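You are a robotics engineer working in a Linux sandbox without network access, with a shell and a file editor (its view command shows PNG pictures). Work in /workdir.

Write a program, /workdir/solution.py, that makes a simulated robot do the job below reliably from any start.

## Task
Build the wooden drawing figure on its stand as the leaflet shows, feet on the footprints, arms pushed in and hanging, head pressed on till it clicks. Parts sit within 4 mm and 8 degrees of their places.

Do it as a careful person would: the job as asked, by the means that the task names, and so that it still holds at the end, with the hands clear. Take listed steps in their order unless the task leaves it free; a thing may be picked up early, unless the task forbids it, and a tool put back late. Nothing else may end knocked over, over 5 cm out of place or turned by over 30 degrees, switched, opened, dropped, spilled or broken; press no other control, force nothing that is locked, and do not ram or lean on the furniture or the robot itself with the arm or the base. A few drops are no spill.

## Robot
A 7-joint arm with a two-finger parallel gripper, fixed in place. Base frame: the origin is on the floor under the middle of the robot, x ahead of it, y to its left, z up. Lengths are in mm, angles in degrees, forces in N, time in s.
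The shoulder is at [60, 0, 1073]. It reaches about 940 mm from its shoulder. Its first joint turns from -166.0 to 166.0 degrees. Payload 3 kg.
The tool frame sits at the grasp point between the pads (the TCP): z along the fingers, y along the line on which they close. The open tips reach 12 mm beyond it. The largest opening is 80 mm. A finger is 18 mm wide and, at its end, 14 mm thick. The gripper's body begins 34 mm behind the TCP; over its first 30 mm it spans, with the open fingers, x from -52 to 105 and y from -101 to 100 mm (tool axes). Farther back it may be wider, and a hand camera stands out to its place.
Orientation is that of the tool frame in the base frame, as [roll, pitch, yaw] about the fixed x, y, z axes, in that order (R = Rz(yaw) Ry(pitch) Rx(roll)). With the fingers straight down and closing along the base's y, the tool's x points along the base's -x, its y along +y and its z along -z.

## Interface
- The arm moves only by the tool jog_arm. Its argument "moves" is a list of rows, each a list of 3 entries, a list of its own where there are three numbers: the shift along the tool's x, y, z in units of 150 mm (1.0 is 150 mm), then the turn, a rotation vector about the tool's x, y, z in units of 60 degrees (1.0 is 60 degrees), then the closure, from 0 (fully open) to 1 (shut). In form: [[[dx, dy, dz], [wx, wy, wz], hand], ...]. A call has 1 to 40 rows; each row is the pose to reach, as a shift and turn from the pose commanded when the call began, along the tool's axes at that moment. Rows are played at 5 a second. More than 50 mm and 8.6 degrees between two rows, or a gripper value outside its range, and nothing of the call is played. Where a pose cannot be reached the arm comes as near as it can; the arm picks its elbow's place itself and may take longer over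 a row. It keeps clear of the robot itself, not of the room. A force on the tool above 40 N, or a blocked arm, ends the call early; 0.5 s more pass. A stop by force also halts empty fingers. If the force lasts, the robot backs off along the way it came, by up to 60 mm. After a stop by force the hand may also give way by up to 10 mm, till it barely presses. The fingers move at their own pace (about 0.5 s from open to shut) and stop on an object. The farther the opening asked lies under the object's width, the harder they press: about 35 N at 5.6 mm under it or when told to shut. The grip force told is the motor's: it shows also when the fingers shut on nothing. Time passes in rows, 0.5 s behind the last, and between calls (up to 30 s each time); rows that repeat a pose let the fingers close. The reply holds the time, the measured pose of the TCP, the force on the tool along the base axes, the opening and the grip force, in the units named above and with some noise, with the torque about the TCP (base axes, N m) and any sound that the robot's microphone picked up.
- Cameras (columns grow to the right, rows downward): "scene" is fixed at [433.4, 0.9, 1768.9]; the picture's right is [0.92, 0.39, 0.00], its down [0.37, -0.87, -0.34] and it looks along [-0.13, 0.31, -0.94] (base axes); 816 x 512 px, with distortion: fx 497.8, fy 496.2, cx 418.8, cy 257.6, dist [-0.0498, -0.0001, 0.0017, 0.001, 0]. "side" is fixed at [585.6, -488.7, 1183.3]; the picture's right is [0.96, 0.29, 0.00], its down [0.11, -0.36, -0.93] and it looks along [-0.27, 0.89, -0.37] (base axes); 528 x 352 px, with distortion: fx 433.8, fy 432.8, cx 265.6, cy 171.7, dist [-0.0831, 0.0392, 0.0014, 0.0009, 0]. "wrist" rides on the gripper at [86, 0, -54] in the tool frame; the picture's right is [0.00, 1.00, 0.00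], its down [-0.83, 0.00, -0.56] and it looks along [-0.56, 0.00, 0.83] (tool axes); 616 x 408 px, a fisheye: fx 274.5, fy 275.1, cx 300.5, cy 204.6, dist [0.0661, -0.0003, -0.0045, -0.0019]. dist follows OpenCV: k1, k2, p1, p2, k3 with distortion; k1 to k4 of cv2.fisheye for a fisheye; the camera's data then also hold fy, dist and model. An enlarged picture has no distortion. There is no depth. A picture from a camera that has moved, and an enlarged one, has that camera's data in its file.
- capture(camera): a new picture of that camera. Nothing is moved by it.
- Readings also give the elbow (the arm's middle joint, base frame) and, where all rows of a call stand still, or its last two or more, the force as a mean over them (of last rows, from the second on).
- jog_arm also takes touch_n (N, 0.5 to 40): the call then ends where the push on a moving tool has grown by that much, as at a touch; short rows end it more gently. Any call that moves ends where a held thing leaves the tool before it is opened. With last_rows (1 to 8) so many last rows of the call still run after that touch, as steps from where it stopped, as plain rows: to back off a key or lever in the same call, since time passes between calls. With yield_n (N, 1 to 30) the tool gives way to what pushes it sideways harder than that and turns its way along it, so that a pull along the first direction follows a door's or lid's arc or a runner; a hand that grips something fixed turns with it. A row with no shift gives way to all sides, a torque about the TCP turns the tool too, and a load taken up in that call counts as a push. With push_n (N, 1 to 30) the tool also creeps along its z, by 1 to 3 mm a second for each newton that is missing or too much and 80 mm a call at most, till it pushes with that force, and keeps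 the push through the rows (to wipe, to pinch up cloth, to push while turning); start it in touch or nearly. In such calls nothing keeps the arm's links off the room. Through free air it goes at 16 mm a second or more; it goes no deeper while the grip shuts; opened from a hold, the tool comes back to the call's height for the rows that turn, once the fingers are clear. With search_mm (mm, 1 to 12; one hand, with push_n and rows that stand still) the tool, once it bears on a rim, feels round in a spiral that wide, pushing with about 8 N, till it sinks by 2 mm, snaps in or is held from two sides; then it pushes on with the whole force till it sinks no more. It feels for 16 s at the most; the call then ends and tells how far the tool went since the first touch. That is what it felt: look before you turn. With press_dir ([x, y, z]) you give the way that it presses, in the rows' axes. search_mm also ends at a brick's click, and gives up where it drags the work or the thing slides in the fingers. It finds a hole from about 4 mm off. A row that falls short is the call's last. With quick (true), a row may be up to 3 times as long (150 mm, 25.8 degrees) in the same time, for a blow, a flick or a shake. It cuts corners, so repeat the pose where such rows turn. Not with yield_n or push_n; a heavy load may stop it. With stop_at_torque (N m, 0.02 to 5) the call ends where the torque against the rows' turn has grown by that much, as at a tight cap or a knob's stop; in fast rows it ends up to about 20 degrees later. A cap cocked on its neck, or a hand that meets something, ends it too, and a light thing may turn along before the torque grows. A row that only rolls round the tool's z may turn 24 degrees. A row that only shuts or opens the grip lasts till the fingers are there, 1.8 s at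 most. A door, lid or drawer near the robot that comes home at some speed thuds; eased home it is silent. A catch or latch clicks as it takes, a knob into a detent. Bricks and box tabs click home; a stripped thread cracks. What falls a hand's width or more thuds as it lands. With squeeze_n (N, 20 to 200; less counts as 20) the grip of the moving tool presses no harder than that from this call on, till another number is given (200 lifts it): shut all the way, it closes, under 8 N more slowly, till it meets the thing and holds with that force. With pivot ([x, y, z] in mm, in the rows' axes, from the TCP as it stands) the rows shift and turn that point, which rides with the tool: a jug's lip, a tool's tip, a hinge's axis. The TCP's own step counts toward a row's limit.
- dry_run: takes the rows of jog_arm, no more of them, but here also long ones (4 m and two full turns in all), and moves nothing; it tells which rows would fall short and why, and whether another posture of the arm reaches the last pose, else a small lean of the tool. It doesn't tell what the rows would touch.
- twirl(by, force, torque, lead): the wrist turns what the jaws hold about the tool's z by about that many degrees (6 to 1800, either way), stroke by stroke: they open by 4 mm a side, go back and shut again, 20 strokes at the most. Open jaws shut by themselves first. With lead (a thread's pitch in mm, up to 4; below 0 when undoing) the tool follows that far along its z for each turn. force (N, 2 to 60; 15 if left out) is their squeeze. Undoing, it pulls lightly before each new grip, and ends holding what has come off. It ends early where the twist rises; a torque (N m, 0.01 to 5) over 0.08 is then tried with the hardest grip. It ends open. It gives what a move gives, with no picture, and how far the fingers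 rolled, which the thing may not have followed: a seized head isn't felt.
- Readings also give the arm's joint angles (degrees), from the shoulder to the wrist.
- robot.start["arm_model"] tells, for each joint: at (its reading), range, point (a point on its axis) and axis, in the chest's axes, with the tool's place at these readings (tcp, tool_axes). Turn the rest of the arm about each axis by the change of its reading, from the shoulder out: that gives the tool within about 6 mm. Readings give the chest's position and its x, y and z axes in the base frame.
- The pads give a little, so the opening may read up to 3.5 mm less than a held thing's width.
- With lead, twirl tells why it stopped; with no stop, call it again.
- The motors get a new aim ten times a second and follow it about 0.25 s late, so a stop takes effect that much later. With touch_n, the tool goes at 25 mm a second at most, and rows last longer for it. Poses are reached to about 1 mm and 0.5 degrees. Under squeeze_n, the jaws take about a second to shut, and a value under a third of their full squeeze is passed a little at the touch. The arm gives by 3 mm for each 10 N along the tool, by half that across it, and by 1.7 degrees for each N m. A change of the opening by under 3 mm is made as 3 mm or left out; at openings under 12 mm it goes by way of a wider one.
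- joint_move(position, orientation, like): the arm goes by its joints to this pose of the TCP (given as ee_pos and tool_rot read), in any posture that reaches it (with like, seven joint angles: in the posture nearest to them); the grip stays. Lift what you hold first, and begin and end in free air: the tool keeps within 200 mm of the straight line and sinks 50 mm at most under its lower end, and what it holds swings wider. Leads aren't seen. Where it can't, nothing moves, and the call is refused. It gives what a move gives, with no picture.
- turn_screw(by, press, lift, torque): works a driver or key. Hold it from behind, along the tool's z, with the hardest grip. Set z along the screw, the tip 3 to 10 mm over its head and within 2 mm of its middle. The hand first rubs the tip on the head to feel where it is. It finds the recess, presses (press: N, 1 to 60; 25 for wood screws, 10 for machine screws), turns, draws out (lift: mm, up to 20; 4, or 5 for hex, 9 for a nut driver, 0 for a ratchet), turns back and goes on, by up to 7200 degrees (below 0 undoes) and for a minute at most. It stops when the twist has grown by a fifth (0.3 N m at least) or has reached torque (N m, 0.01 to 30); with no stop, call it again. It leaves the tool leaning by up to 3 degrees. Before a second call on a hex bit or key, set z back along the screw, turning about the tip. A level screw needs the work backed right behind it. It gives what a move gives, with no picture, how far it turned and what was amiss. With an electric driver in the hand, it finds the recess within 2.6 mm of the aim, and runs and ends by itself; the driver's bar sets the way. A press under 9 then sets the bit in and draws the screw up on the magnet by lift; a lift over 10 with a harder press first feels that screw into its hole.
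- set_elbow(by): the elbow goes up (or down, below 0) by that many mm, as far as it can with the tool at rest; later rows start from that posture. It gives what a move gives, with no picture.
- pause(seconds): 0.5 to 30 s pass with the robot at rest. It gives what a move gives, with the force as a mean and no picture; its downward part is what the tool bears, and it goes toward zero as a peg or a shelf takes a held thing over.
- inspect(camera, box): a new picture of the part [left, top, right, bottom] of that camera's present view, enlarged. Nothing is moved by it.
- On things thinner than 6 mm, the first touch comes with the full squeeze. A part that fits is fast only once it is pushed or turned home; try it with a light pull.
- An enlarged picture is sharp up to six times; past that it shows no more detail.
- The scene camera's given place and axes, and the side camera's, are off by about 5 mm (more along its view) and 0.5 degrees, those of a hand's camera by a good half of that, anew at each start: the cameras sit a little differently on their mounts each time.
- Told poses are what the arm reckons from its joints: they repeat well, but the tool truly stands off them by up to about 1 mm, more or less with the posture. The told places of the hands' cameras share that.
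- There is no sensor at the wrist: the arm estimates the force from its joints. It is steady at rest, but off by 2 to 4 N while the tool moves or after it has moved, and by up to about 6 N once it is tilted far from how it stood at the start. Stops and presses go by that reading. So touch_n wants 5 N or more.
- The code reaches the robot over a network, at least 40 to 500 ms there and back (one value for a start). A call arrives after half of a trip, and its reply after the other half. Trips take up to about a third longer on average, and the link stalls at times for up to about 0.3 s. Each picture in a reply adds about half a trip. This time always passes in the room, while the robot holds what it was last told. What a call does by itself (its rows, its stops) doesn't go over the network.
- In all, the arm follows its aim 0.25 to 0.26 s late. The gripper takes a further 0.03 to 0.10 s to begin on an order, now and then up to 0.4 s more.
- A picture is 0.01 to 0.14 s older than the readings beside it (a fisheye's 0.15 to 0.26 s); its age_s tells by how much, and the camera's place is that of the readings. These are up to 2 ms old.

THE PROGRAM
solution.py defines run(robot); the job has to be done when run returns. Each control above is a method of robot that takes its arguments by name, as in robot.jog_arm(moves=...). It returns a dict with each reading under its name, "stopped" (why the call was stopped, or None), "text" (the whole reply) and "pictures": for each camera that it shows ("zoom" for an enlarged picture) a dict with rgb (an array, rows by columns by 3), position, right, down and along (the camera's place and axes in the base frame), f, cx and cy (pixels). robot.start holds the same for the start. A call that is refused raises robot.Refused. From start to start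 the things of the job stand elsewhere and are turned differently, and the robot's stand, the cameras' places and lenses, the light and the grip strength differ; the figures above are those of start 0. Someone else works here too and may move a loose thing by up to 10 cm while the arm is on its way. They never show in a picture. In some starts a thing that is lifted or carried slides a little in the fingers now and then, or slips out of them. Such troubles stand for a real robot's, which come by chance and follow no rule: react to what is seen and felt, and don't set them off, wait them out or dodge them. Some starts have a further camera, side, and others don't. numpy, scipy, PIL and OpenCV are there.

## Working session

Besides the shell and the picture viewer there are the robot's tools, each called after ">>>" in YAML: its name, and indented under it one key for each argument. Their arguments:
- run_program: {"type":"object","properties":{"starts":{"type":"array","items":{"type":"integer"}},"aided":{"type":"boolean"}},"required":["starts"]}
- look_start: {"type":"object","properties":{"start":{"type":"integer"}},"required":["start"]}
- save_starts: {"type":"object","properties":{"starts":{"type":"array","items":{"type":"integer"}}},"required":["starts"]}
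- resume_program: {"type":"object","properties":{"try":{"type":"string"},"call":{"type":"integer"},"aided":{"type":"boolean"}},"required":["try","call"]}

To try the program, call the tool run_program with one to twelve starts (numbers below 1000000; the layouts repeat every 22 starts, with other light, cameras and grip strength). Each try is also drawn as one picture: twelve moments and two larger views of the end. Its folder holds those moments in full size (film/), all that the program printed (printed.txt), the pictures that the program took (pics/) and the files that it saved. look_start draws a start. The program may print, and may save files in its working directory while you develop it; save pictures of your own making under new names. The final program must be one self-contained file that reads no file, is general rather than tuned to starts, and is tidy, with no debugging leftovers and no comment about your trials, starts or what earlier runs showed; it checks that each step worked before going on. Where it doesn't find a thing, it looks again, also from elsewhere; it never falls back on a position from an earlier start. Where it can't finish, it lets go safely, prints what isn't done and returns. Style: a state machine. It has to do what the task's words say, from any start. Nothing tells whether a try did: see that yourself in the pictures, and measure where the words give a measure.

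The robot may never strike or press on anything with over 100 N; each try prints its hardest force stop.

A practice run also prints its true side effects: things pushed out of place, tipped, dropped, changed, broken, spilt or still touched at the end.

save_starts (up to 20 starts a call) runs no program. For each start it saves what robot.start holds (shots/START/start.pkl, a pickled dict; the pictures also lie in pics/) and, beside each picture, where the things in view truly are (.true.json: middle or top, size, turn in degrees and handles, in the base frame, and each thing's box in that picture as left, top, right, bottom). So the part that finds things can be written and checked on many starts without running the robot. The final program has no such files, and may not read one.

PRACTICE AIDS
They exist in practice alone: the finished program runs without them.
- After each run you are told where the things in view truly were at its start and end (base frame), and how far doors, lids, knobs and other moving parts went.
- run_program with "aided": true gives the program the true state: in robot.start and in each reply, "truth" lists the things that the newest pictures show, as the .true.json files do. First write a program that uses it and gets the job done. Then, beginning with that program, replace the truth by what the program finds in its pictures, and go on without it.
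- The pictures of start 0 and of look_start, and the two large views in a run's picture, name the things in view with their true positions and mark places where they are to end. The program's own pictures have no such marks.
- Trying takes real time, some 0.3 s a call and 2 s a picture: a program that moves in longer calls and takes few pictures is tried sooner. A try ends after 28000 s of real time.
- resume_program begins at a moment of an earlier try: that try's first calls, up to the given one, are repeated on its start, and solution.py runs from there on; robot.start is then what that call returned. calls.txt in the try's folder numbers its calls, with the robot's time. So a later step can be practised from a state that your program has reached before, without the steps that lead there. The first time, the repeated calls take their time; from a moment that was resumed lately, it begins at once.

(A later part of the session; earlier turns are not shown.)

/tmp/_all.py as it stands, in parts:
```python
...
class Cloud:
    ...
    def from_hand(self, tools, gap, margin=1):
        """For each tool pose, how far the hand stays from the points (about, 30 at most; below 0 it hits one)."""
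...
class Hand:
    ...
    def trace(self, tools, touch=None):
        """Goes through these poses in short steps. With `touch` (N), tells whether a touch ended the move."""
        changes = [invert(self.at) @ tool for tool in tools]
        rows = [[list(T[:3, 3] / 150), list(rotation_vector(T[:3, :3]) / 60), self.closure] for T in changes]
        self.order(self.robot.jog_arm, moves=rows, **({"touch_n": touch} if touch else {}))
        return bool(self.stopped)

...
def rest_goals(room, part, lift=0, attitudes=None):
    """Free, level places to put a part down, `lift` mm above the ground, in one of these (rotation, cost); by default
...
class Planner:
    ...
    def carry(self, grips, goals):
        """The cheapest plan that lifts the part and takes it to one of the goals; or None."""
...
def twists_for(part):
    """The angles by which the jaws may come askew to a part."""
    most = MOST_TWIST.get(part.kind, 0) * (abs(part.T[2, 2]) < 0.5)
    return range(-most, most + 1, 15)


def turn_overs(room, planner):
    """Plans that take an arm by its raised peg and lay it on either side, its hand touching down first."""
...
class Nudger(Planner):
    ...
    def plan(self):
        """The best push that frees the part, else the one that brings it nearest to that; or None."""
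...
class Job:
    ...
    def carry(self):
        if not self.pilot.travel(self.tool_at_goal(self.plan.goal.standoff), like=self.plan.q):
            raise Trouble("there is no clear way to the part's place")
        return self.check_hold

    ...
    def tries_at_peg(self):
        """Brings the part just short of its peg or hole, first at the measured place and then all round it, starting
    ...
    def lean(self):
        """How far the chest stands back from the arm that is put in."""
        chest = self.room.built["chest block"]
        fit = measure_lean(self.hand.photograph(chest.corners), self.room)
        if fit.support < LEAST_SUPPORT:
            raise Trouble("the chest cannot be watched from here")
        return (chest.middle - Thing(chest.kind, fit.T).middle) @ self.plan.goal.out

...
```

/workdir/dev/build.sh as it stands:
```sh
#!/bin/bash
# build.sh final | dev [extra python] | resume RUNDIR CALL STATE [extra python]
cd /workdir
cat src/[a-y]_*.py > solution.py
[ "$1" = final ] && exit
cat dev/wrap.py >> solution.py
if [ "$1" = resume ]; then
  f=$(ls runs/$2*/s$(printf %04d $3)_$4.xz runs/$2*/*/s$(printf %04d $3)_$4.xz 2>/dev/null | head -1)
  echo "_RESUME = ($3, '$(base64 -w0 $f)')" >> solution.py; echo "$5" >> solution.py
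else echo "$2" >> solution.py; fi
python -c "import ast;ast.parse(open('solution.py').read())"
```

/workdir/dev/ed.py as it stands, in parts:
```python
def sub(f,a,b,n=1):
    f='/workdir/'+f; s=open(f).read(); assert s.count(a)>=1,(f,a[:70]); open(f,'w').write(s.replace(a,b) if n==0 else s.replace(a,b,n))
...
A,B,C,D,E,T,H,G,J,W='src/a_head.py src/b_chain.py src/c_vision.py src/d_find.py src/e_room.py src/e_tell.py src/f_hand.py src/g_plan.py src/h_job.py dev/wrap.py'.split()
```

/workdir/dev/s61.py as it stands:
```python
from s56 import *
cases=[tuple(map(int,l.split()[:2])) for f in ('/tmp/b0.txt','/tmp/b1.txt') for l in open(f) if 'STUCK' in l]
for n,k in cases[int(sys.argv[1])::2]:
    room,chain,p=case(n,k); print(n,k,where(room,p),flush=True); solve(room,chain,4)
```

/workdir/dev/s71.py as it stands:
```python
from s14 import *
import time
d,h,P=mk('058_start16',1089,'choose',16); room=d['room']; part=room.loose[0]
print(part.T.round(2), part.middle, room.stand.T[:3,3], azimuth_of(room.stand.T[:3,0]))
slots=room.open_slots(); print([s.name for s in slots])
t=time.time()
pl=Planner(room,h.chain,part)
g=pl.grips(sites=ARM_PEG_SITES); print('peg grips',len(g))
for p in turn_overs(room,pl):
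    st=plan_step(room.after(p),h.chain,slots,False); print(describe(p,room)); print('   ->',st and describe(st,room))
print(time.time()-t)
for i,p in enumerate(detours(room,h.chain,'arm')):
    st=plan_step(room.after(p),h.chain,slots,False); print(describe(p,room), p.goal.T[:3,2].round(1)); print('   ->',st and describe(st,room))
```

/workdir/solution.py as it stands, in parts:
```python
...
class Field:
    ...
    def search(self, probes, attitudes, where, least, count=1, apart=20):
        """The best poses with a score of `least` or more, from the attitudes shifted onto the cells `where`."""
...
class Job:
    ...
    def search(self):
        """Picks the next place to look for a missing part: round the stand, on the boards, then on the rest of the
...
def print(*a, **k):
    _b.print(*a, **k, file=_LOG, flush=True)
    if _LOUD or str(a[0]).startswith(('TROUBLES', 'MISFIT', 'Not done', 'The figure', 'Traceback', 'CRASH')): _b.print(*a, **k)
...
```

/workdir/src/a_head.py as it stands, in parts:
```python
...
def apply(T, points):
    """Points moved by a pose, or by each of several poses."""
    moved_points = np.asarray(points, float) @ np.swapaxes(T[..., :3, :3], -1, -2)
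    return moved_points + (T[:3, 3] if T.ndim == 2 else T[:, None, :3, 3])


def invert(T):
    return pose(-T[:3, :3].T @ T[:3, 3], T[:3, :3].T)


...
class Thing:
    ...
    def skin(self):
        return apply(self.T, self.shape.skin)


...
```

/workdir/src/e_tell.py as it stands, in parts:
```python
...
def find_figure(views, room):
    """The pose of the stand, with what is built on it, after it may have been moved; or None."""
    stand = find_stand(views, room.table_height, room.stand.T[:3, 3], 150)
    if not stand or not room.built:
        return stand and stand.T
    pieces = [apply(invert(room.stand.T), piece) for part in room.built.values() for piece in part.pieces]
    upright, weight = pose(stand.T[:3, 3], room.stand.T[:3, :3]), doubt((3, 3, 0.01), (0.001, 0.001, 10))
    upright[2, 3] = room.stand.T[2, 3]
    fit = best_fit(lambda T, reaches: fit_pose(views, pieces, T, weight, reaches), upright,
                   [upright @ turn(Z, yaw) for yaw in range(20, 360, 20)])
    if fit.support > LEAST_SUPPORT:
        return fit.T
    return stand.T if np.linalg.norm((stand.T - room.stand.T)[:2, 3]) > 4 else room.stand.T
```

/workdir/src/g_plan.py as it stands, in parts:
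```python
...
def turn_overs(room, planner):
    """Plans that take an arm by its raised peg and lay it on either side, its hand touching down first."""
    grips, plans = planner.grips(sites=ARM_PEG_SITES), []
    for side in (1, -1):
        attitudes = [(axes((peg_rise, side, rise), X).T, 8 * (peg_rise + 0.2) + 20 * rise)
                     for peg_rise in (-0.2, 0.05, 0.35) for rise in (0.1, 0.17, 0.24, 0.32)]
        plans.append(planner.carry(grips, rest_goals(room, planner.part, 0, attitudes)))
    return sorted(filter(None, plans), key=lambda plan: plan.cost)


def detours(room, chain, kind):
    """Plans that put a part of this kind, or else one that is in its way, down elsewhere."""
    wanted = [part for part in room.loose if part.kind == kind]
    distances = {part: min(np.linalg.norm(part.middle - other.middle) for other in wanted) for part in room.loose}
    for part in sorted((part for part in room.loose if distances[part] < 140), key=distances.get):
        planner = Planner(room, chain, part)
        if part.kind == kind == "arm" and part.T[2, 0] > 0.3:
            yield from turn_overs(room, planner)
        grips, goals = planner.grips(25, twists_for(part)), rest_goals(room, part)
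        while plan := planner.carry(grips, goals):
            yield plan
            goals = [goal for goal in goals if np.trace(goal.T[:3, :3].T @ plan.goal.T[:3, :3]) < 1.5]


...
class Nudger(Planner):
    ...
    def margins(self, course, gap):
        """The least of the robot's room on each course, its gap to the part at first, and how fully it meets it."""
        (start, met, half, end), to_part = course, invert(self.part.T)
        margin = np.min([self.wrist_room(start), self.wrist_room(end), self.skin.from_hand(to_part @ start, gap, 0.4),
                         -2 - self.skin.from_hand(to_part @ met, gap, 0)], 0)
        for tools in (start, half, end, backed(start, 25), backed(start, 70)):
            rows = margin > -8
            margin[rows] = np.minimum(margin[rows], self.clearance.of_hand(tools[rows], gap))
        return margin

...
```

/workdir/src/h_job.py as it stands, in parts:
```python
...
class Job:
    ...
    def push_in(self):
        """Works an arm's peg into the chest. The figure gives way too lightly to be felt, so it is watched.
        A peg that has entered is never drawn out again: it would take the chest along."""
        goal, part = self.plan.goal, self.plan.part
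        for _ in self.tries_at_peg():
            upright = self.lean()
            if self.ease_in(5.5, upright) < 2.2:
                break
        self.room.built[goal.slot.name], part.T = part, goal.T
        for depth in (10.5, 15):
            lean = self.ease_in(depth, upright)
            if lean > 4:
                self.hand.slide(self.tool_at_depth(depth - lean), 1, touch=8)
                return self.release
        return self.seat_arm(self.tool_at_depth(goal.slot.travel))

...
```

```bash
cd /workdir; grep -n "Slot(" src/a_head.py | head -20; grep -n "^ROUND" src/a_head.py; cat > /tmp/e1.py <<'E'
exec(open('/workdir/dev/ed.py').read())
sub(G,'''self.skin.from_hand(to_part @ start, gap, 0.4),
                         -2 - self.skin''','''self.skin.from_hand(to_part @ start, gap, 1.3),
                         -2 - self.skin''')
sub(G,'''    return sorted(filter(None, plans), key=lambda plan: plan.cost)


def detours''','''    yield from sorted(filter(None, plans), key=lambda plan: plan.cost)


def removals(room, planner):
    """Plans that take a part by its body and put it down in one attitude after another."""
    grips, goals = planner.grips(25, twists_for(planner.part)), rest_goals(room, planner.part)
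    while plan := planner.carry(grips, goals):
        yield plan
        goals = [goal for goal in goals if np.trace(goal.T[:3, :3].T @ plan.goal.T[:3, :3]) < 1.5]


def detours''')
sub(G,'''        if part.kind == kind == "arm" and part.T[2, 0] > 0.3:
            yield from turn_overs(room, planner)
        grips, goals = planner.grips(25, twists_for(part)), rest_goals(room, part)
        while plan := planner.carry(grips, goals):
            yield plan
            goals = [goal for goal in goals if np.trace(goal.T[:3, :3].T @ plan.goal.T[:3, :3]) < 1.5]
''','''        ways = [removals, turn_overs] if part.kind == kind == "arm" else [removals]
        for way in ways[::-1] if part.T[2, 0] > 0.3 else ways:
            yield from way(room, planner)
''')
sub(G,'"""Plans that take an arm by its raised peg and','"""Plans that take an arm by its peg and')
sub(J,'''        for _ in self.tries_at_peg():
            upright = self.lean()
''','''        upright = np.inf
        for _ in self.tries_at_peg():
            upright = min(upright, self.lean())
''')
sub(T,'''    pieces = [apply(invert(room.stand.T), piece) for part in room.built.values() for piece in part.pieces]
''','''    firm = [part for part in room.built.values() if part.kind in ("lower leg", "thigh", "hip block")]
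    pieces = [apply(invert(room.stand.T), piece) for part in firm for piece in part.pieces]
''')
sub(T,'''    """The pose of the stand, with what is built on it, after it may have been moved; or None."""''','''    """The pose of the stand after it may have been moved, with its turn told by the legs and the hip; or None."""''')
E
python /tmp/e1.py; dev/build.sh dev; cd dev; (python s61.py 0 > /tmp/c0.txt 2>&1 &) ; (python s61.py 1 > /tmp/c1.txt 2>&1 &); nproc; python s71.py | cut -c1-200 | tail -4
```

```text
267:    [Slot(f"{side} lower leg", "lower leg", shift(17 * s), (), 20) for side, s in SIDES.items()],
268:    [Slot(f"{side} thigh", "thigh", shift(17 * s, 0, 84), (f"{side} lower leg",), 16) for side, s in SIDES.items()],
269:    [Slot("hip block", "hip block", shift(z=155), ("right thigh", "left thigh"), 14)],
270:    [Slot("waist ball", "waist ball", shift(z=189), ("hip block",), 36)],
271:    [Slot("chest block", "chest block", shift(z=207), ("hip block",), 18)],
272:    [Slot("head", "head", shift(z=269), ("chest block",), 12)],
273:    [Slot(f"{side} arm", "arm", shift(42 * s, 0, 252.9) @ turn(Z, 90 + 90 * s), ("chest block",), 16)
201:ROUND = ("thigh", "waist ball", "head")
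2
REST arm        tilt  88 cost  3.03 | tcp z -44.0 lean  90 open 16/32 | pick lean  2 | place lean  2 from -177 cam - spin 0 | exit (array([ 0.,  0., 50.]), 0, False) [ 0.8 -0.6  0. ]
   -> right arm       tilt  88 cost  7.73 | tcp z -77.4 lean 100 open 14/30 | pick lean 12 | place lean 17 from   36 cam down spin -90 | exit (array([ 0.,  0., 50.]), 0, False)
REST arm        tilt  88 cost  2.27 | tcp z   0.0 lean  90 open 7/23 | pick lean 14 | place lean 13 from   36 cam down spin 0 | exit (array([ 0.,  0., 50.]), 0, False) [-0.5 -0.9  0.1]
   -> right arm       tilt  84 cost  1.84 | tcp z -64.1 lean  70 open 14/30 | pick lean 14 | place lean 27 from  114 cam up spin -45 | exit (array([ 0.,  0., 50.]), 0, False)
```

```bash
cd /workdir; dev/build.sh resume 055_start16 871 choose; sleep 420; cat /tmp/c0.txt /tmp/c1.txt | cut -c1-170
```

```text
4 0 sh [-57. 126.] hand [ 75. 129.]
   now -1.9 gap 80 tcp [-129.  112.   20.] z [-0.04 -0.02 -1.  ] y [ 0.99  0.1  -0.04] by [48. 46.  0.] -> sh [-13. 163.] hand [96. 88.] ease 2.0 True 72s
16 4 sh [-66. 130.] hand [53. 74.]
   now -6.3 gap 1 tcp [76. 63. 19.] z [-0.34  0.01 -0.94] y [ 0.25 -0.96 -0.1 ] by [-48.  34.   0.] -> sh [-108.  144.] hand [ 17. 101.] ease -1.3 True 60s
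16 9 sh [ 42. 132.] hand [-11.  11.]
   now -5.9 gap 80 tcp [ 32. 115.  28.] z [-0.58  0.54 -0.61] y [0.63 0.77 0.08] by [ 52. -37.  -0.] -> sh [ 51. 125.] hand [73. -5.] ease 13.6 True 50s
16 20 sh [-30. 174.] hand [-53.  44.]
   now -5.5 gap 80 tcp [-19.  -3.  23.] z [ 0.25  0.15 -0.96] y [-0.59  0.8  -0.03] by [-63.  45.   0.] -> sh [-15. 167.] hand [-121.   88.] ease -3.0 True 57s
10 31 sh [-52. -33.] hand [-167.   33.]
   now 14.8 gap 1 tcp [-73.  10.  22.] z [-0.08  0.27 -0.96] y [-0.89  0.42  0.19] by [-14. -25.   0.] -> sh [-59. -46.] hand [-173.   20.] ease 14.6 True 53s
16 35 sh [-164.   81.] hand [-54. 154.]
6 3 sh [-122.   30.] hand [ 8. 51.]
   now 3.1 gap 1 tcp [-95.  59.  27.] z [-0.04  0.5  -0.86] y [-0.89  0.38  0.26] by [  3. -59.   0.] -> sh [-110.  -22.] hand [ 8. 36.] ease 13.9 True 65s
16 6 sh [-133.   86.] hand [-98. 213.]
   now 4.0 gap 80 tcp [-191.  113.   39.] z [-0.38 -0.03 -0.92] y [ 0.92  0.01 -0.38] by [ 16. -19.  -0.] -> sh [-119.   82.] hand [-104.  213.] ease 4.4 True 31s
16 19 sh [-76. 126.] hand [52. 97.]
   now -6.8 gap 80 tcp [ 79. 134.  33.] z [-0.42  0.3  -0.86] y [-0.08 -0.95 -0.29] by [-52.  20.   0.] -> sh [-121.  133.] hand [  9. 111.] ease -3.8 False 104s
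   now -2.9 gap 80 tcp [-180.  109.   37.] z [-0.41 -0.02 -0.91] y [ 0.91 -0.01 -0.41] by [23. 10.  0.] -> sh [-103.  148.] hand [ 23. 108.] ease -2.2 True 108s
16 28 sh [-71. 173.] hand [19. 77.]
   now -2.7 gap 80 tcp [ 58. 104.  21.] z [-0.45  0.19 -0.87] y [0.33 0.94 0.03] by [-25.  18.   0.] -> sh [-79. 185.] hand [ 3. 82.] ease -2.9 False 92s
```

>>> resume_program:
  try: "055_start16"
  call: 871

```text
start 16: the program ran to its end; ended at 1570 s after 262 calls; force stops 0; side effects: none; picture: runs/059_start16/film.png
truly, at the start (base frame, mm): figure stand middle [501.0, 420.0, 761.0], turned -39.0 degrees; wooden lower leg middle [213.0, 610.0, 799.0], turned 170.0 degrees; wooden thigh middle [283.0, 745.0, 791.0], turned -118.0 degrees; wooden arm middle [755.0, 143.0, 755.0], turned -78.0 degrees; wooden lower leg middle [182.0, 661.0, 799.0], turned 129.0 degrees; wooden thigh middle [163.0, 720.0, 791.0], turned -15.0 degrees; wooden arm middle [776.0, 315.0, 755.0], turned 127.0 degrees; wooden hip block middle [733.0, 235.0, 784.0], turned 178.0 degrees; wooden waist ball middle [245.0, 495.0, 758.0], turned 60.0 degrees; wooden chest block middle [616.0, 219.0, 786.0], turned 162.0 degrees; wooden head middle [829.0, 243.0, 762.0], turned -159.0 degrees
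truly, at the end (base frame, mm): figure stand middle [501.0, 420.0, 761.0], turned -39.0 degrees; wooden lower leg middle [507.0, 399.0, 812.0], turned -38.0 degrees; wooden thigh middle [488.0, 430.0, 888.0], turned 97.0 degrees; wooden arm middle [526.0, 400.0, 954.0], turned 141.0 degrees; wooden lower leg middle [481.0, 421.0, 812.0], turned -39.0 degrees; wooden thigh middle [515.0, 409.0, 888.0], turned 70.0 degrees; wooden arm middle [477.0, 439.0, 954.0], turned -39.0 degrees; wooden hip block middle [501.0, 420.0, 952.0], turned 141.0 degrees; wooden waist ball middle [501.0, 420.0, 960.0], turned 178.0 degrees; wooden chest block middle [501.0, 420.0, 1006.0], turned -38.0 degrees; wooden head middle [501.0, 420.0, 1057.0], turned -56.0 degrees; body parts board middle [675.0, 247.0, 820.0], turned -54.0 degrees
TROUBLES []
MISFIT {'right lower leg': [0.6, 0.2], 'left lower leg': [0.6, 0.2], 'right thigh': [1.0, 0.0], 'left thigh': [0.5, 0.0], 'hip block': [-1.0, -0.6], 'waist ball': [-0.1, 0.0], 'chest block': [0.4, 1.3], 'head': [-0.2, 0.0], 'left arm': [-0.9, 0.0], 'right arm': [-1.3, -0.0]}
The figure is built.
```

```bash
cd /workdir; grep -n "PLAN\|TROUBLE" runs/059_start16/log.txt | cut -c1-200; cat /tmp/c0.txt /tmp/c1.txt | awk '/ sh \[/ && !/now/{printf "\n%s %s:", $1,$2} /now/{printf " %s", $(NF-1)} /None|no plan/{printf " %s",$0}'; pgrep -f s61
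```

```text
2:  PLAN NUDGE arm by [ 74.4 -19.9   0. ] lean 25 cost -0.4
23:  PLAN REST arm tilt 97 cost 5.59 | z -91.5 open 12/43 tw 30 | pick lean 33 | place lean 33 from 13 cam up spin 0 | exit [  0.   0. 120.]
48:  PLAN right arm tilt 90 cost 1.84 | z -44.0 open 16/32 tw 0 | pick lean 0 | place lean 33 from -118 cam up spin 60 | exit [ 0.  0. 50.]
83:  PLAN right arm tilt 7 cost 2.68 | z -25.8 open 17/33 tw 0 | pick lean 42 | place lean 40 from -171 cam down spin 0 | exit 
103:TROUBLES []

4 0: True
16 4: True
16 9: True
16 20: True
10 31: True
16 35: False False True
15 2: True
15 3: True
3 19: True
3 34: True
6 3: True
16 6: True
16 19: False True
16 28: False -3.1
4 35: True
8 36: True
3 3: True
7 5: True
11 21: True
```

```bash
cd /workdir; dev/build.sh final; awk 'length>120' solution.py; python - <<'E'
import ast,collections,re
src=open('solution.py').read(); t=ast.parse(src)
defs=[n.name for n in ast.walk(t) if isinstance(n,(ast.FunctionDef,ast.ClassDef))]
for n in t.body:
    if isinstance(n,ast.Assign):
        for tg in n.targets: defs+=[x.id for x in ast.walk(tg) if isinstance(x,ast.Name)]
    if isinstance(n,(ast.Import,ast.ImportFrom)): defs+=[(a.asname or a.name) for a in n.names]
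for d in set(defs):
    if len(re.findall(r'\b'+re.escape(d)+r'\b',src))<2 and not d.startswith('__'): print('unused',d)
attrs=collections.Counter(n.attr for n in ast.walk(t) if isinstance(n,ast.Attribute) and isinstance(n.ctx,ast.Load))
for n in ast.walk(t):
    if isinstance(n,ast.Attribute) and isinstance(n.ctx,ast.Store) and not attrs[n.attr]: print('attr',n.attr)
print(len(src.split('\n')),'lines'); print([l for l in src.split('\n') if re.search(r'\bprint\(|open\(|truth|TODO|pickle',l)])
E
python -m pyflakes solution.py 2>&1 | head; grep -n "#" solution.py | grep -v -- "-----" | head -20; rm -rf /tmp/src_060; cp -r src /tmp/src_060; cp solution.py /tmp/final_060.py
```

```text
2487 lines
['                print(f"{state.__name__}: {trouble}")', '        print("Not done: " + "; ".join(faults) + "." if faults else "The figure is built.")']
python3.13: No module named pyflakes
172:# A part's frame: the origin in the mouth of its hole, z up as built, toes towards -y. An arm's origin is in its
173:# shoulder ball, with the peg along x. The stand's origin is on its top, between the pins.
202:# The ways a part can rest: what points up then, and the step in degrees at which its heading is tried.
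```

>>> run_program:
  starts: [38,39,40,41,42,43,70,72,74,77,80,81]

```text
start 38: the program ran to its end; ended at 1885 s after 1356 calls; force stops 0; side effects: none; picture: runs/060_start38/film.png
truly, at the start (base frame, mm): figure stand middle [501.0, 420.0, 761.0], turned -39.0 degrees; wooden lower leg middle [213.0, 610.0, 799.0], turned 170.0 degrees; wooden thigh middle [283.0, 745.0, 791.0], turned -118.0 degrees; wooden arm middle [755.0, 143.0, 755.0], turned -78.0 degrees; wooden lower leg middle [182.0, 661.0, 799.0], turned 129.0 degrees; wooden thigh middle [163.0, 720.0, 791.0], turned -15.0 degrees; wooden arm middle [776.0, 315.0, 755.0], turned 127.0 degrees; wooden hip block middle [733.0, 235.0, 784.0], turned 178.0 degrees; wooden waist ball middle [245.0, 495.0, 758.0], turned 60.0 degrees; wooden chest block middle [616.0, 219.0, 786.0], turned 162.0 degrees; wooden head middle [829.0, 243.0, 762.0], turned -159.0 degrees; leg parts board middle [246.0, 677.0, 749.0], turned -45.0 degrees
truly, at the end (base frame, mm): figure stand middle [501.0, 420.0, 761.0], turned -39.0 degrees; wooden lower leg middle [481.0, 421.0, 812.0], turned -39.0 degrees; wooden thigh middle [515.0, 409.0, 888.0], turned 86.0 degrees; wooden arm middle [527.0, 400.0, 954.0], turned 142.0 degrees; wooden lower leg middle [507.0, 400.0, 812.0], turned -39.0 degrees; wooden thigh middle [488.0, 430.0, 888.0], turned -72.0 degrees; wooden arm middle [477.0, 441.0, 954.0], turned -38.0 degrees; wooden hip block middle [502.0, 420.0, 952.0], turned 142.0 degrees; wooden waist ball middle [502.0, 420.0, 960.0], turned 166.0 degrees; wooden chest block middle [501.0, 420.0, 1006.0], turned 142.0 degrees; wooden head middle [501.0, 420.0, 1057.0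], turned -94.0 degrees
approach: the chest block is not where it was
check_hold: the head sits otherwise in the jaws than planned
choose: the arm cannot be gripped where it is
check_hold: the arm sits otherwise in the jaws than planned
The figure is built.

start 39: the program ran to its end; ended at 1982 s after 1295 calls; force stops 0; side effects: none; picture: runs/060_start39/film.png
truly, at the start (base frame, mm): figure stand middle [532.0, 134.0, 761.0], turned -98.0 degrees; wooden lower leg middle [439.0, 585.0, 799.0], turned 155.0 degrees; wooden thigh middle [488.0, 542.0, 791.0], turned -37.0 degrees; wooden arm middle [552.0, -187.0, 756.0], turned -25.0 degrees; wooden lower leg middle [598.0, 599.0, 799.0], turned 82.0 degrees; wooden thigh middle [589.0, 536.0, 791.0], turned -150.0 degrees; wooden arm middle [673.0, -233.0, 755.0], turned -46.0 degrees; wooden hip block middle [683.0, -85.0, 784.0], turned 158.0 degrees; wooden waist ball middle [644.0, 462.0, 758.0], turned 133.0 degrees; wooden chest block middle [434.0, -201.0, 786.0], turned 137.0 degrees; wooden head middle [680.0, -145.0, 762.0], turned 61.0 degrees; body parts board middle [546.0, -133.0, 820.0], turned -89.0 degrees; drawing figure leaflet middle [833.0, 195.0, 873.0], turned -90.0 degrees; leg parts board middle [553.0, 505.0, 749.0], turned -90.0 degrees
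truly, at the end (base frame, mm): figure stand middle [532.0, 134.0, 761.0], turned -98.0 degrees; wooden lower leg middle [522.0, 153.0, 812.0], turned -100.0 degrees; wooden thigh middle [530.0, 117.0, 888.0], turned -164.0 degrees; wooden arm middle [537.0, 165.0, 954.0], turned -99.0 degrees; wooden lower leg middle [518.0, 119.0, 812.0], turned -99.0 degrees; wooden thigh middle [534.0, 151.0, 888.0], turned 79.0 degrees; wooden arm middle [527.0, 102.0, 954.0], turned 82.0 degrees; wooden hip block middle [532.0, 133.0, 952.0], turned 83.0 degrees; wooden waist ball middle [532.0, 133.0, 960.0], turned 89.0 degrees; wooden chest block middle [532.0, 133.0, 1006.0], turned 81.0 degrees; wooden head middle [532.0, 133.0, 1057.0], turned 41.0 degrees; body parts board middle [546.0, -133.0, 820.0], turned -89.0 degrees
carry: the part slipped out of the fingers
carry: the part slipped out of the fingers
choose: the hip block cannot be gripped where it is
align: the part's seat cannot be seen
align: the part's seat cannot be seen
check_hold: the hip block sits otherwise in the jaws than planned
check_hold: the arm sits otherwise in the jaws than planned
carry: there is no clear way to the part's place
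The figure is built.

start 40: the program ran to its end; ended at 1175 s after 950 calls; force stops 0; side effects: none; picture: runs/060_start40/film.png
truly, at the start (base frame, mm): figure stand middle [477.0, 54.0, 761.0], turned -79.0 degrees; wooden lower leg middle [478.0, 483.0, 799.0], turned -106.0 degrees; wooden thigh middle [371.0, 509.0, 791.0], turned 96.0 degrees; wooden arm middle [430.0, -265.0, 756.0], turned 126.0 degrees; wooden lower leg middle [550.0, 400.0, 799.0], turned -171.0 degrees; wooden thigh middle [403.0, 451.0, 791.0], turned 94.0 degrees; wooden arm middle [582.0, -251.0, 756.0], turned -30.0 degrees; wooden hip block middle [633.0, -176.0, 784.0], turned 61.0 degrees; wooden waist ball middle [605.0, 410.0, 758.0], turned -38.0 degrees; wooden chest block middle [510.0, -225.0, 786.0], turned -44.0 degrees; wooden head middle [410.0, -136.0, 762.0], turned 43.0 degrees; leg parts board middle [503.0, 405.0, 749.0], turned -90.0 degrees
truly, at the end (base frame, mm): figure stand middle [477.0, 54.0, 761.0], turned -79.0 degrees; wooden lower leg middle [462.0, 69.0, 812.0], turned -79.0 degrees; wooden thigh middle [480.0, 38.0, 888.0], turned -8.0 degrees; wooden arm middle [471.0, 84.0, 954.0], turned -78.0 degrees; wooden lower leg middle [469.0, 35.0, 812.0], turned -78.0 degrees; wooden thigh middle [474.0, 71.0, 888.0], turned 143.0 degrees; wooden arm middle [484.0, 24.0, 954.0], turned 102.0 degrees; wooden hip block middle [477.0, 54.0, 952.0], turned 101.0 degrees; wooden waist ball middle [477.0, 54.0, 960.0], turned 71.0 degrees; wooden chest block middle [477.0, 54.0, 1006.0], turned 102.0 degrees; wooden head middle [477.0, 54.0, 1057.0], turned -23.0 degrees; drawing figure leaflet middle [783.0, 95.0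, 873.0], turned -90.0 degrees; leg parts board middle [503.0, 405.0, 749.0], turned -90.0 degrees
find_stand: the stand is not in sight
approach: the waist ball is not where it was
The figure is built.

start 41: the program ran to its end; ended at 1210 s after 938 calls; force stops 0; side effects: none; picture: runs/060_start41/film.png
truly, at the start (base frame, mm): figure stand middle [541.0, 62.0, 761.0], turned -87.0 degrees; wooden lower leg middle [526.0, 228.0, 750.0], turned -35.0 degrees; wooden thigh middle [509.0, 580.0, 752.0], turned 1.0 degrees; wooden arm middle [682.0, -287.0, 756.0], turned -167.0 degrees; wooden lower leg middle [523.0, 364.0, 799.0], turned 155.0 degrees; wooden thigh middle [481.0, 454.0, 791.0], turned -29.0 degrees; wooden arm middle [664.0, -179.0, 759.0], turned 82.0 degrees; wooden hip block middle [458.0, -161.0, 784.0], turned -72.0 degrees; wooden waist ball middle [573.0, 454.0, 758.0], turned 59.0 degrees; wooden chest block middle [496.0, -324.0, 786.0], turned 50.0 degrees; wooden head middle [555.0, -280.0, 762.0], turned 140.0 degrees; leg parts board middle [553.0, 405.0, 749.0], turned -90.0 degrees
truly, at the end (base frame, mm): figure stand middle [541.0, 62.0, 761.0], turned -87.0 degrees; wooden lower leg middle [531.0, 45.0, 812.0], turned -87.0 degrees; wooden thigh middle [543.0, 45.0, 888.0], turned 63.0 degrees; wooden arm middle [541.0, 95.0, 954.0], turned -87.0 degrees; wooden lower leg middle [529.0, 79.0, 812.0], turned -87.0 degrees; wooden thigh middle [541.0, 80.0, 888.0], turned 77.0 degrees; wooden arm middle [543.0, 29.0, 954.0], turned 92.0 degrees; wooden hip block middle [542.0, 62.0, 952.0], turned 94.0 degrees; wooden waist ball middle [542.0, 62.0, 960.0], turned 52.0 degrees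; wooden chest block middle [542.0, 62.0, 1006.0], turned -88.0 degrees; wooden head middle [542.0, 62.0, 1057.0], turned -104.0 degrees; drawing figure leaflet middle [834.0, 95.0, 873.0], turned -90.0 degrees
check_hold: the lower leg sits otherwise in the jaws than planned
check_hold: the head sits otherwise in the jaws than planned
The figure is built.

start 42: the program ran to its end; ended at 1621 s after 1136 calls; force stops 0; side effects: mk waist on the floor; picture: runs/060_start42/film.png
truly, at the start (base frame, mm): figure stand middle [460.0, 446.0, 761.0], turned -41.0 degrees; wooden lower leg middle [70.0, 761.0, 799.0], turned -74.0 degrees; wooden thigh middle [312.0, 760.0, 791.0], turned 83.0 degrees; wooden arm middle [723.0, 244.0, 754.0], turned -141.0 degrees; wooden lower leg middle [218.0, 674.0, 799.0], turned 72.0 degrees; wooden thigh middle [260.0, 517.0, 752.0], turned 44.0 degrees; wooden arm middle [627.0, 251.0, 756.0], turned -27.0 degrees; wooden hip block middle [600.0, 323.0, 784.0], turned -48.0 degrees; wooden waist ball middle [135.0, 833.0, 755.0], turned 149.0 degrees; wooden chest block middle [696.0, 164.0, 786.0], turned 159.0 degrees; wooden head middle [771.0, 284.0, 762.0], turned 156.0 degrees; body parts board middle [640.0, 288.0, 820.0], turned -42.0 degrees
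truly, at the end (base frame, mm): figure stand middle [460.0, 446.0, 761.0], turned -41.0 degrees; wooden lower leg middle [439.0, 448.0, 812.0], turned -41.0 degrees; wooden thigh middle [447.0, 457.0, 889.0], turned -107.0 degrees; wooden arm middle [723.0, 244.0, 755.0], turned -141.0 degrees; wooden lower leg middle [465.0, 426.0, 812.0], turned -41.0 degrees; wooden thigh middle [473.0, 435.0, 889.0], turned -137.0 degrees; wooden arm middle [627.0, 251.0, 756.0], turned -27.0 degrees; wooden hip block middle [460.0, 445.0, 952.0], turned 138.0 degrees; wooden waist ball middle [251.0, 1082.0, 9.0], turned 159.0 degrees; wooden chest block middle [696.0, 164.0, 786.0], turned 159.0 degrees; wooden head middle [769.0, 286.0, 762.0], turned 148.0 degrees
find_stand: the stand is not in sight
approach: the thigh is not where it was
approach: the thigh is not where it was
check: the left thigh is not to be seen in its place
approach: the waist ball is not where it was
carry: the part slipped out of the fingers
check: the waist ball is not to be seen in its place
Not done: the waist ball is not on the figure; the chest block is not on the figure; the head is not on the figure; the right arm is not on the figure; the left arm is not on the figure.

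start 43: the program ran to its end; ended at 2011 s after 1237 calls; force stops 0; side effects: mk head on the floor; picture: runs/060_start43/film.png
truly, at the start (base frame, mm): figure stand middle [363.0, 394.0, 761.0], turned -30.0 degrees; wooden lower leg middle [127.0, 754.0, 799.0], turned -81.0 degrees; wooden thigh middle [241.0, 695.0, 791.0], turned 169.0 degrees; wooden arm middle [646.0, 235.0, 756.0], turned 165.0 degrees; wooden lower leg middle [91.0, 524.0, 799.0], turned 141.0 degrees; wooden thigh middle [60.0, 695.0, 791.0], turned 75.0 degrees; wooden arm middle [571.0, 181.0, 756.0], turned 163.0 degrees; wooden hip block middle [489.0, 238.0, 784.0], turned -87.0 degrees; wooden waist ball middle [17.0, 567.0, 758.0], turned 162.0 degrees; wooden chest block middle [705.0, 198.0, 786.0], turned -111.0 degrees; wooden head middle [661.0, 143.0, 762.0], turned 120.0 degrees; drawing figure leaflet middle [570.0, 615.0, 873.0], turned -46.0 degrees; body parts board middle [566.0, 196.0, 820.0], turned -39.0 degrees
truly, at the end (base frame, mm): figure stand middle [363.0, 394.0, 761.0], turned -30.0 degrees; wooden lower leg middle [342.0, 392.0, 812.0], turned -29.0 degrees; wooden thigh middle [377.0, 386.0, 888.0], turned -22.0 degrees; wooden arm middle [646.0, 235.0, 756.0], turned 165.0 degrees; wooden lower leg middle [371.0, 375.0, 812.0], turned -30.0 degrees; wooden thigh middle [348.0, 403.0, 888.0], turned 10.0 degrees; wooden arm middle [571.0, 181.0, 756.0], turned 163.0 degrees; wooden hip block middle [363.0, 395.0, 952.0], turned 150.0 degrees; wooden waist ball middle [363.0, 395.0, 960.0], turned -109.0 degrees; wooden chest block middle [363.0, 394.0, 1006.0], turned -30.0 degrees; wooden head middle [-207.0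, 621.0, 13.0], turned 57.0 degrees
find_stand: the stand is not in sight
check_hold: the thigh cannot be made out in the jaws
carry: the part slipped out of the fingers
check: the head is not to be seen in its place
Not done: the head is not on the figure; the right arm is not on the figure; the left arm is not on the figure.

start 70: the program ran to its end; ended at 1477 s after 913 calls; force stops 0; side effects: none; picture: runs/060_start70/film.png
truly, at the start (base frame, mm): figure stand middle [646.0, -39.0, 761.0], turned -87.0 degrees; wooden lower leg middle [570.0, 301.0, 799.0], turned -76.0 degrees; wooden thigh middle [680.0, 304.0, 791.0], turned -121.0 degrees; wooden arm middle [636.0, -389.0, 756.0], turned 36.0 degrees; wooden lower leg middle [531.0, 494.0, 750.0], turned 134.0 degrees; wooden thigh middle [640.0, 250.0, 791.0], turned -18.0 degrees; wooden arm middle [544.0, -292.0, 756.0], turned -49.0 degrees; wooden hip block middle [550.0, -366.0, 784.0], turned -159.0 degrees; wooden waist ball middle [728.0, 387.0, 758.0], turned 60.0 degrees; wooden chest block middle [757.0, -382.0, 786.0], turned 67.0 degrees; wooden head middle [725.0, -234.0, 762.0], turned 89.0 degrees; body parts board middle [626.0, -325.0, 820.0], turned -89.0 degrees
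truly, at the end (base frame, mm): figure stand middle [646.0, -39.0, 761.0], turned -87.0 degrees; wooden lower leg middle [633.0, -22.0, 812.0], turned -87.0 degrees; wooden thigh middle [646.0, -56.0, 888.0], turned 178.0 degrees; wooden arm middle [647.0, -70.0, 954.0], turned 93.0 degrees; wooden lower leg middle [635.0, -56.0, 812.0], turned -88.0 degrees; wooden thigh middle [645.0, -21.0, 888.0], turned 176.0 degrees; wooden arm middle [644.0, -7.0, 954.0], turned -87.0 degrees; wooden hip block middle [646.0, -39.0, 952.0], turned 94.0 degrees; wooden waist ball middle [646.0, -39.0, 960.0], turned 151.0 degrees; wooden chest block middle [645.0, -39.0, 1006.0], turned 93.0 degrees; wooden head middle [645.0, -39.0, 1057.0], turned -130.0 degrees
check_hold: the head sits otherwise in the jaws than planned
check_hold: the head sits otherwise in the jaws than planned
check_hold: the head sits otherwise in the jaws than planned
check_hold: the arm sits otherwise in the jaws than planned
The figure is built.

start 72: the program ran to its end; ended at 1351 s after 960 calls; force stops 1, the hardest at 40 N; side effects: none; picture: runs/060_start72/film.png
truly, at the start (base frame, mm): figure stand middle [410.0, 378.0, 761.0], turned -38.0 degrees; wooden lower leg middle [267.0, 687.0, 799.0], turned 117.0 degrees; wooden thigh middle [202.0, 662.0, 791.0], turned -61.0 degrees; wooden arm middle [698.0, 114.0, 754.0], turned -28.0 degrees; wooden lower leg middle [12.0, 575.0, 799.0], turned -3.0 degrees; wooden thigh middle [194.0, 721.0, 791.0], turned -31.0 degrees; wooden arm middle [661.0, 242.0, 752.0], turned 128.0 degrees; wooden hip block middle [463.0, 182.0, 784.0], turned -33.0 degrees; wooden waist ball middle [122.0, 730.0, 758.0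], turned -98.0 degrees; wooden chest block middle [737.0, 196.0, 786.0], turned -21.0 degrees; wooden head middle [624.0, 114.0, 762.0], turned 159.0 degrees; drawing figure leaflet middle [514.0, 670.0, 873.0], turned -44.0 degrees; leg parts board middle [140.0, 642.0, 749.0], turned -45.0 degrees
truly, at the end (base frame, mm): figure stand middle [410.0, 378.0, 761.0], turned -38.0 degrees; wooden lower leg middle [416.0, 358.0, 812.0], turned -38.0 degrees; wooden thigh middle [423.0, 367.0, 888.0], turned -82.0 degrees; wooden arm middle [386.0, 399.0, 954.0], turned -40.0 degrees; wooden lower leg middle [389.0, 379.0, 812.0], turned -38.0 degrees; wooden thigh middle [396.0, 389.0, 888.0], turned 34.0 degrees; wooden arm middle [434.0, 358.0, 954.0], turned 140.0 degrees; wooden hip block middle [410.0, 378.0, 952.0], turned -39.0 degrees; wooden waist ball middle [410.0, 379.0, 960.0], turned -167.0 degrees; wooden chest block middle [410.0, 378.0, 1006.0], turned -40.0 degrees; wooden head middle [410.0, 378.0, 1057.0], turned -29.0 degrees; body parts board middle [584.0, 186.0, 820.0], turned -48.0 degrees
approach: the hip block is not where it was
take: the arm was stopped: stopped in row 1: the force on the tool passed its limit at 40 N (the readings are from after the stop); the commanded pose is now the measured one
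The figure is built.

start 74: the program ran to its end; ended at 1349 s after 951 calls; force stops 0; side effects: none; picture: runs/060_start74/film.png
truly, at the start (base frame, mm): figure stand middle [705.0, 91.0, 761.0], turned -92.0 degrees; wooden lower leg middle [784.0, 390.0, 799.0], turned -154.0 degrees; wooden thigh middle [665.0, 462.0, 791.0], turned 146.0 degrees; wooden arm middle [629.0, -278.0, 756.0], turned -106.0 degrees; wooden lower leg middle [600.0, 522.0, 799.0], turned 62.0 degrees; wooden thigh middle [772.0, 484.0, 791.0], turned 93.0 degrees; wooden arm middle [682.0, -87.0, 756.0], turned 66.0 degrees; wooden hip block middle [768.0, -203.0, 784.0], turned 68.0 degrees; wooden waist ball middle [588.0, 433.0, 758.0], turned 28.0 degrees; wooden chest block middle [739.0, -287.0, 786.0], turned -123.0 degrees; wooden head middle [688.0, -159.0, 762.0], turned 140.0 degrees
truly, at the end (base frame, mm): figure stand middle [705.0, 91.0, 761.0], turned -92.0 degrees; wooden lower leg middle [692.0, 75.0, 812.0], turned -91.0 degrees; wooden thigh middle [705.0, 74.0, 888.0], turned -98.0 degrees; wooden arm middle [707.0, 122.0, 954.0], turned -93.0 degrees; wooden lower leg middle [694.0, 109.0, 812.0], turned -92.0 degrees; wooden thigh middle [706.0, 109.0, 888.0], turned -112.0 degrees; wooden arm middle [704.0, 60.0, 954.0], turned 87.0 degrees; wooden hip block middle [706.0, 91.0, 952.0], turned 88.0 degrees; wooden waist ball middle [706.0, 91.0, 960.0], turned 27.0 degrees; wooden chest block middle [706.0, 91.0, 1006.0], turned -93.0 degrees; wooden head middle [706.0, 91.0, 1057.0], turned 70.0 degrees; body parts board middle [703.0, -174.0, 820.0], turned -97.0 degrees
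check_hold: the arm sits otherwise in the jaws than planned
The figure is built.

start 77: the program ran to its end; ended at 1386 s after 1070 calls; force stops 0; side effects: none; picture: runs/060_start77/film.png
truly, at the start (base frame, mm): figure stand middle [442.0, 400.0, 761.0], turned -39.0 degrees; wooden lower leg middle [240.0, 514.0, 799.0], turned -63.0 degrees; wooden thigh middle [117.0, 571.0, 791.0], turned -132.0 degrees; wooden arm middle [584.0, 251.0, 759.0], turned -141.0 degrees; wooden lower leg middle [242.0, 747.0, 799.0], turned -95.0 degrees; wooden thigh middle [293.0, 681.0, 791.0], turned 171.0 degrees; wooden arm middle [586.0, 131.0, 756.0], turned -90.0 degrees; wooden hip block middle [540.0, 181.0, 784.0], turned -65.0 degrees; wooden waist ball middle [104.0, 709.0, 758.0], turned -41.0 degrees; wooden chest block middle [793.0, 179.0, 786.0], turned 72.0 degrees; wooden head middle [733.0, 144.0, 762.0], turned 12.0 degrees; body parts board middle [637.0, 184.0, 820.0], turned -46.0 degrees
truly, at the end (base frame, mm): figure stand middle [442.0, 400.0, 761.0], turned -39.0 degrees; wooden lower leg middle [422.0, 401.0, 812.0], turned -39.0 degrees; wooden thigh middle [429.0, 410.0, 888.0], turned 178.0 degrees; wooden arm middle [467.0, 378.0, 954.0], turned 141.0 degrees; wooden lower leg middle [448.0, 380.0, 812.0], turned -40.0 degrees; wooden thigh middle [456.0, 389.0, 888.0], turned 115.0 degrees; wooden arm middle [418.0, 420.0, 954.0], turned -39.0 degrees; wooden hip block middle [443.0, 400.0, 952.0], turned -40.0 degrees; wooden waist ball middle [443.0, 400.0, 960.0], turned 101.0 degrees; wooden chest block middle [443.0, 400.0, 1006.0], turned 141.0 degrees; wooden head middle [443.0, 400.0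, 1057.0], turned -38.0 degrees
find_stand: the stand is not in sight
align: the arm cannot be made out in the jaws
check_hold: the arm sits otherwise in the jaws than planned
carry: the part slipped out of the fingers
The figure is built.

start 80: the program ran to its end; ended at 1607 s after 1036 calls; force stops 0; side effects: none; picture: runs/060_start80/film.png
truly, at the start (base frame, mm): figure stand middle [527.0, 87.0, 761.0], turned -96.0 degrees; wooden lower leg middle [420.0, 348.0, 799.0], turned 160.0 degrees; wooden thigh middle [612.0, 421.0, 791.0], turned -90.0 degrees; wooden arm middle [451.0, -340.0, 753.0], turned 23.0 degrees; wooden lower leg middle [445.0, 515.0, 799.0], turned -119.0 degrees; wooden thigh middle [628.0, 488.0, 791.0], turned -137.0 degrees; wooden arm middle [605.0, -326.0, 755.0], turned 163.0 degrees; wooden hip block middle [544.0, -325.0, 784.0], turned -52.0 degrees; wooden waist ball middle [520.0, 544.0, 755.0], turned 26.0 degrees; wooden chest block middle [629.0, -139.0, 786.0], turned -18.0 degrees; wooden head middle [554.0, -205.0, 762.0], turned 142.0 degrees; body parts board middle [531.0, -217.0, 820.0], turned -93.0 degrees
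truly, at the end (base frame, mm): figure stand middle [527.0, 87.0, 761.0], turned -96.0 degrees; wooden lower leg middle [516.0, 105.0, 812.0], turned -95.0 degrees; wooden thigh middle [525.0, 70.0, 888.0], turned -136.0 degrees; wooden arm middle [525.0, 56.0, 954.0], turned 86.0 degrees; wooden lower leg middle [513.0, 71.0, 812.0], turned -95.0 degrees; wooden thigh middle [528.0, 104.0, 888.0], turned 114.0 degrees; wooden arm middle [530.0, 119.0, 954.0], turned -95.0 degrees; wooden hip block middle [527.0, 87.0, 952.0], turned -96.0 degrees; wooden waist ball middle [527.0, 87.0, 960.0], turned 25.0 degrees; wooden chest block middle [527.0, 87.0, 1006.0], turned -95.0 degrees; wooden head middle [527.0, 87.0, 1057.0], turned -20.0 degrees; drawing figure leaflet middle [837.0, 103.0, 873.0], turned -89.0 degrees
choose: the head cannot be gripped where it is
The figure is built.

start 81: the program ran to its end; ended at 1299 s after 992 calls; force stops 1, the hardest at 40 N; side effects: none; picture: runs/060_start81/film.png
truly, at the start (base frame, mm): figure stand middle [355.0, 459.0, 761.0], turned -64.0 degrees; wooden lower leg middle [146.0, 552.0, 799.0], turned -115.0 degrees; wooden thigh middle [3.0, 820.0, 752.0], turned -135.0 degrees; wooden arm middle [541.0, 286.0, 756.0], turned 170.0 degrees; wooden lower leg middle [130.0, 778.0, 799.0], turned -119.0 degrees; wooden thigh middle [88.0, 676.0, 791.0], turned 139.0 degrees; wooden arm middle [643.0, 160.0, 755.0], turned 38.0 degrees; wooden hip block middle [597.0, 256.0, 784.0], turned -154.0 degrees; wooden waist ball middle [35.0, 594.0, 755.0], turned -72.0 degrees; wooden chest block middle [719.0, 243.0, 786.0], turned -163.0 degrees; wooden head middle [578.0,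 165.0, 762.0], turned 116.0 degrees
truly, at the end (base frame, mm): figure stand middle [355.0, 459.0, 761.0], turned -64.0 degrees; wooden lower leg middle [337.0, 468.0, 812.0], turned -64.0 degrees; wooden thigh middle [363.0, 443.0, 888.0], turned -138.0 degrees; wooden arm middle [369.0, 430.0, 954.0], turned 115.0 degrees; wooden lower leg middle [352.0, 438.0, 812.0], turned -63.0 degrees; wooden thigh middle [347.0, 474.0, 888.0], turned -144.0 degrees; wooden arm middle [342.0, 488.0, 954.0], turned -65.0 degrees; wooden hip block middle [355.0, 459.0, 952.0], turned -64.0 degrees; wooden waist ball middle [355.0, 459.0, 960.0], turned -6.0 degrees; wooden chest block middle [355.0, 459.0, 1006.0], turned -65.0 degrees; wooden head middle [355.0, 459.0, 1057.0], turned -23.0 degrees; body parts board middle [580.0, 269.0, 820.0], turned -50.0 degrees; drawing figure leaflet middle [605.0, 654.0, 873.0], turned -46.0 degrees
find_stand: the stand is not in sight
take: the arm was stopped: stopped in row 1: the force on the tool passed its limit at 40 N (the readings are from after the stop); the commanded pose is now the measured one
reach_in: the fingers met something on the way to the arm
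The figure is built.
```

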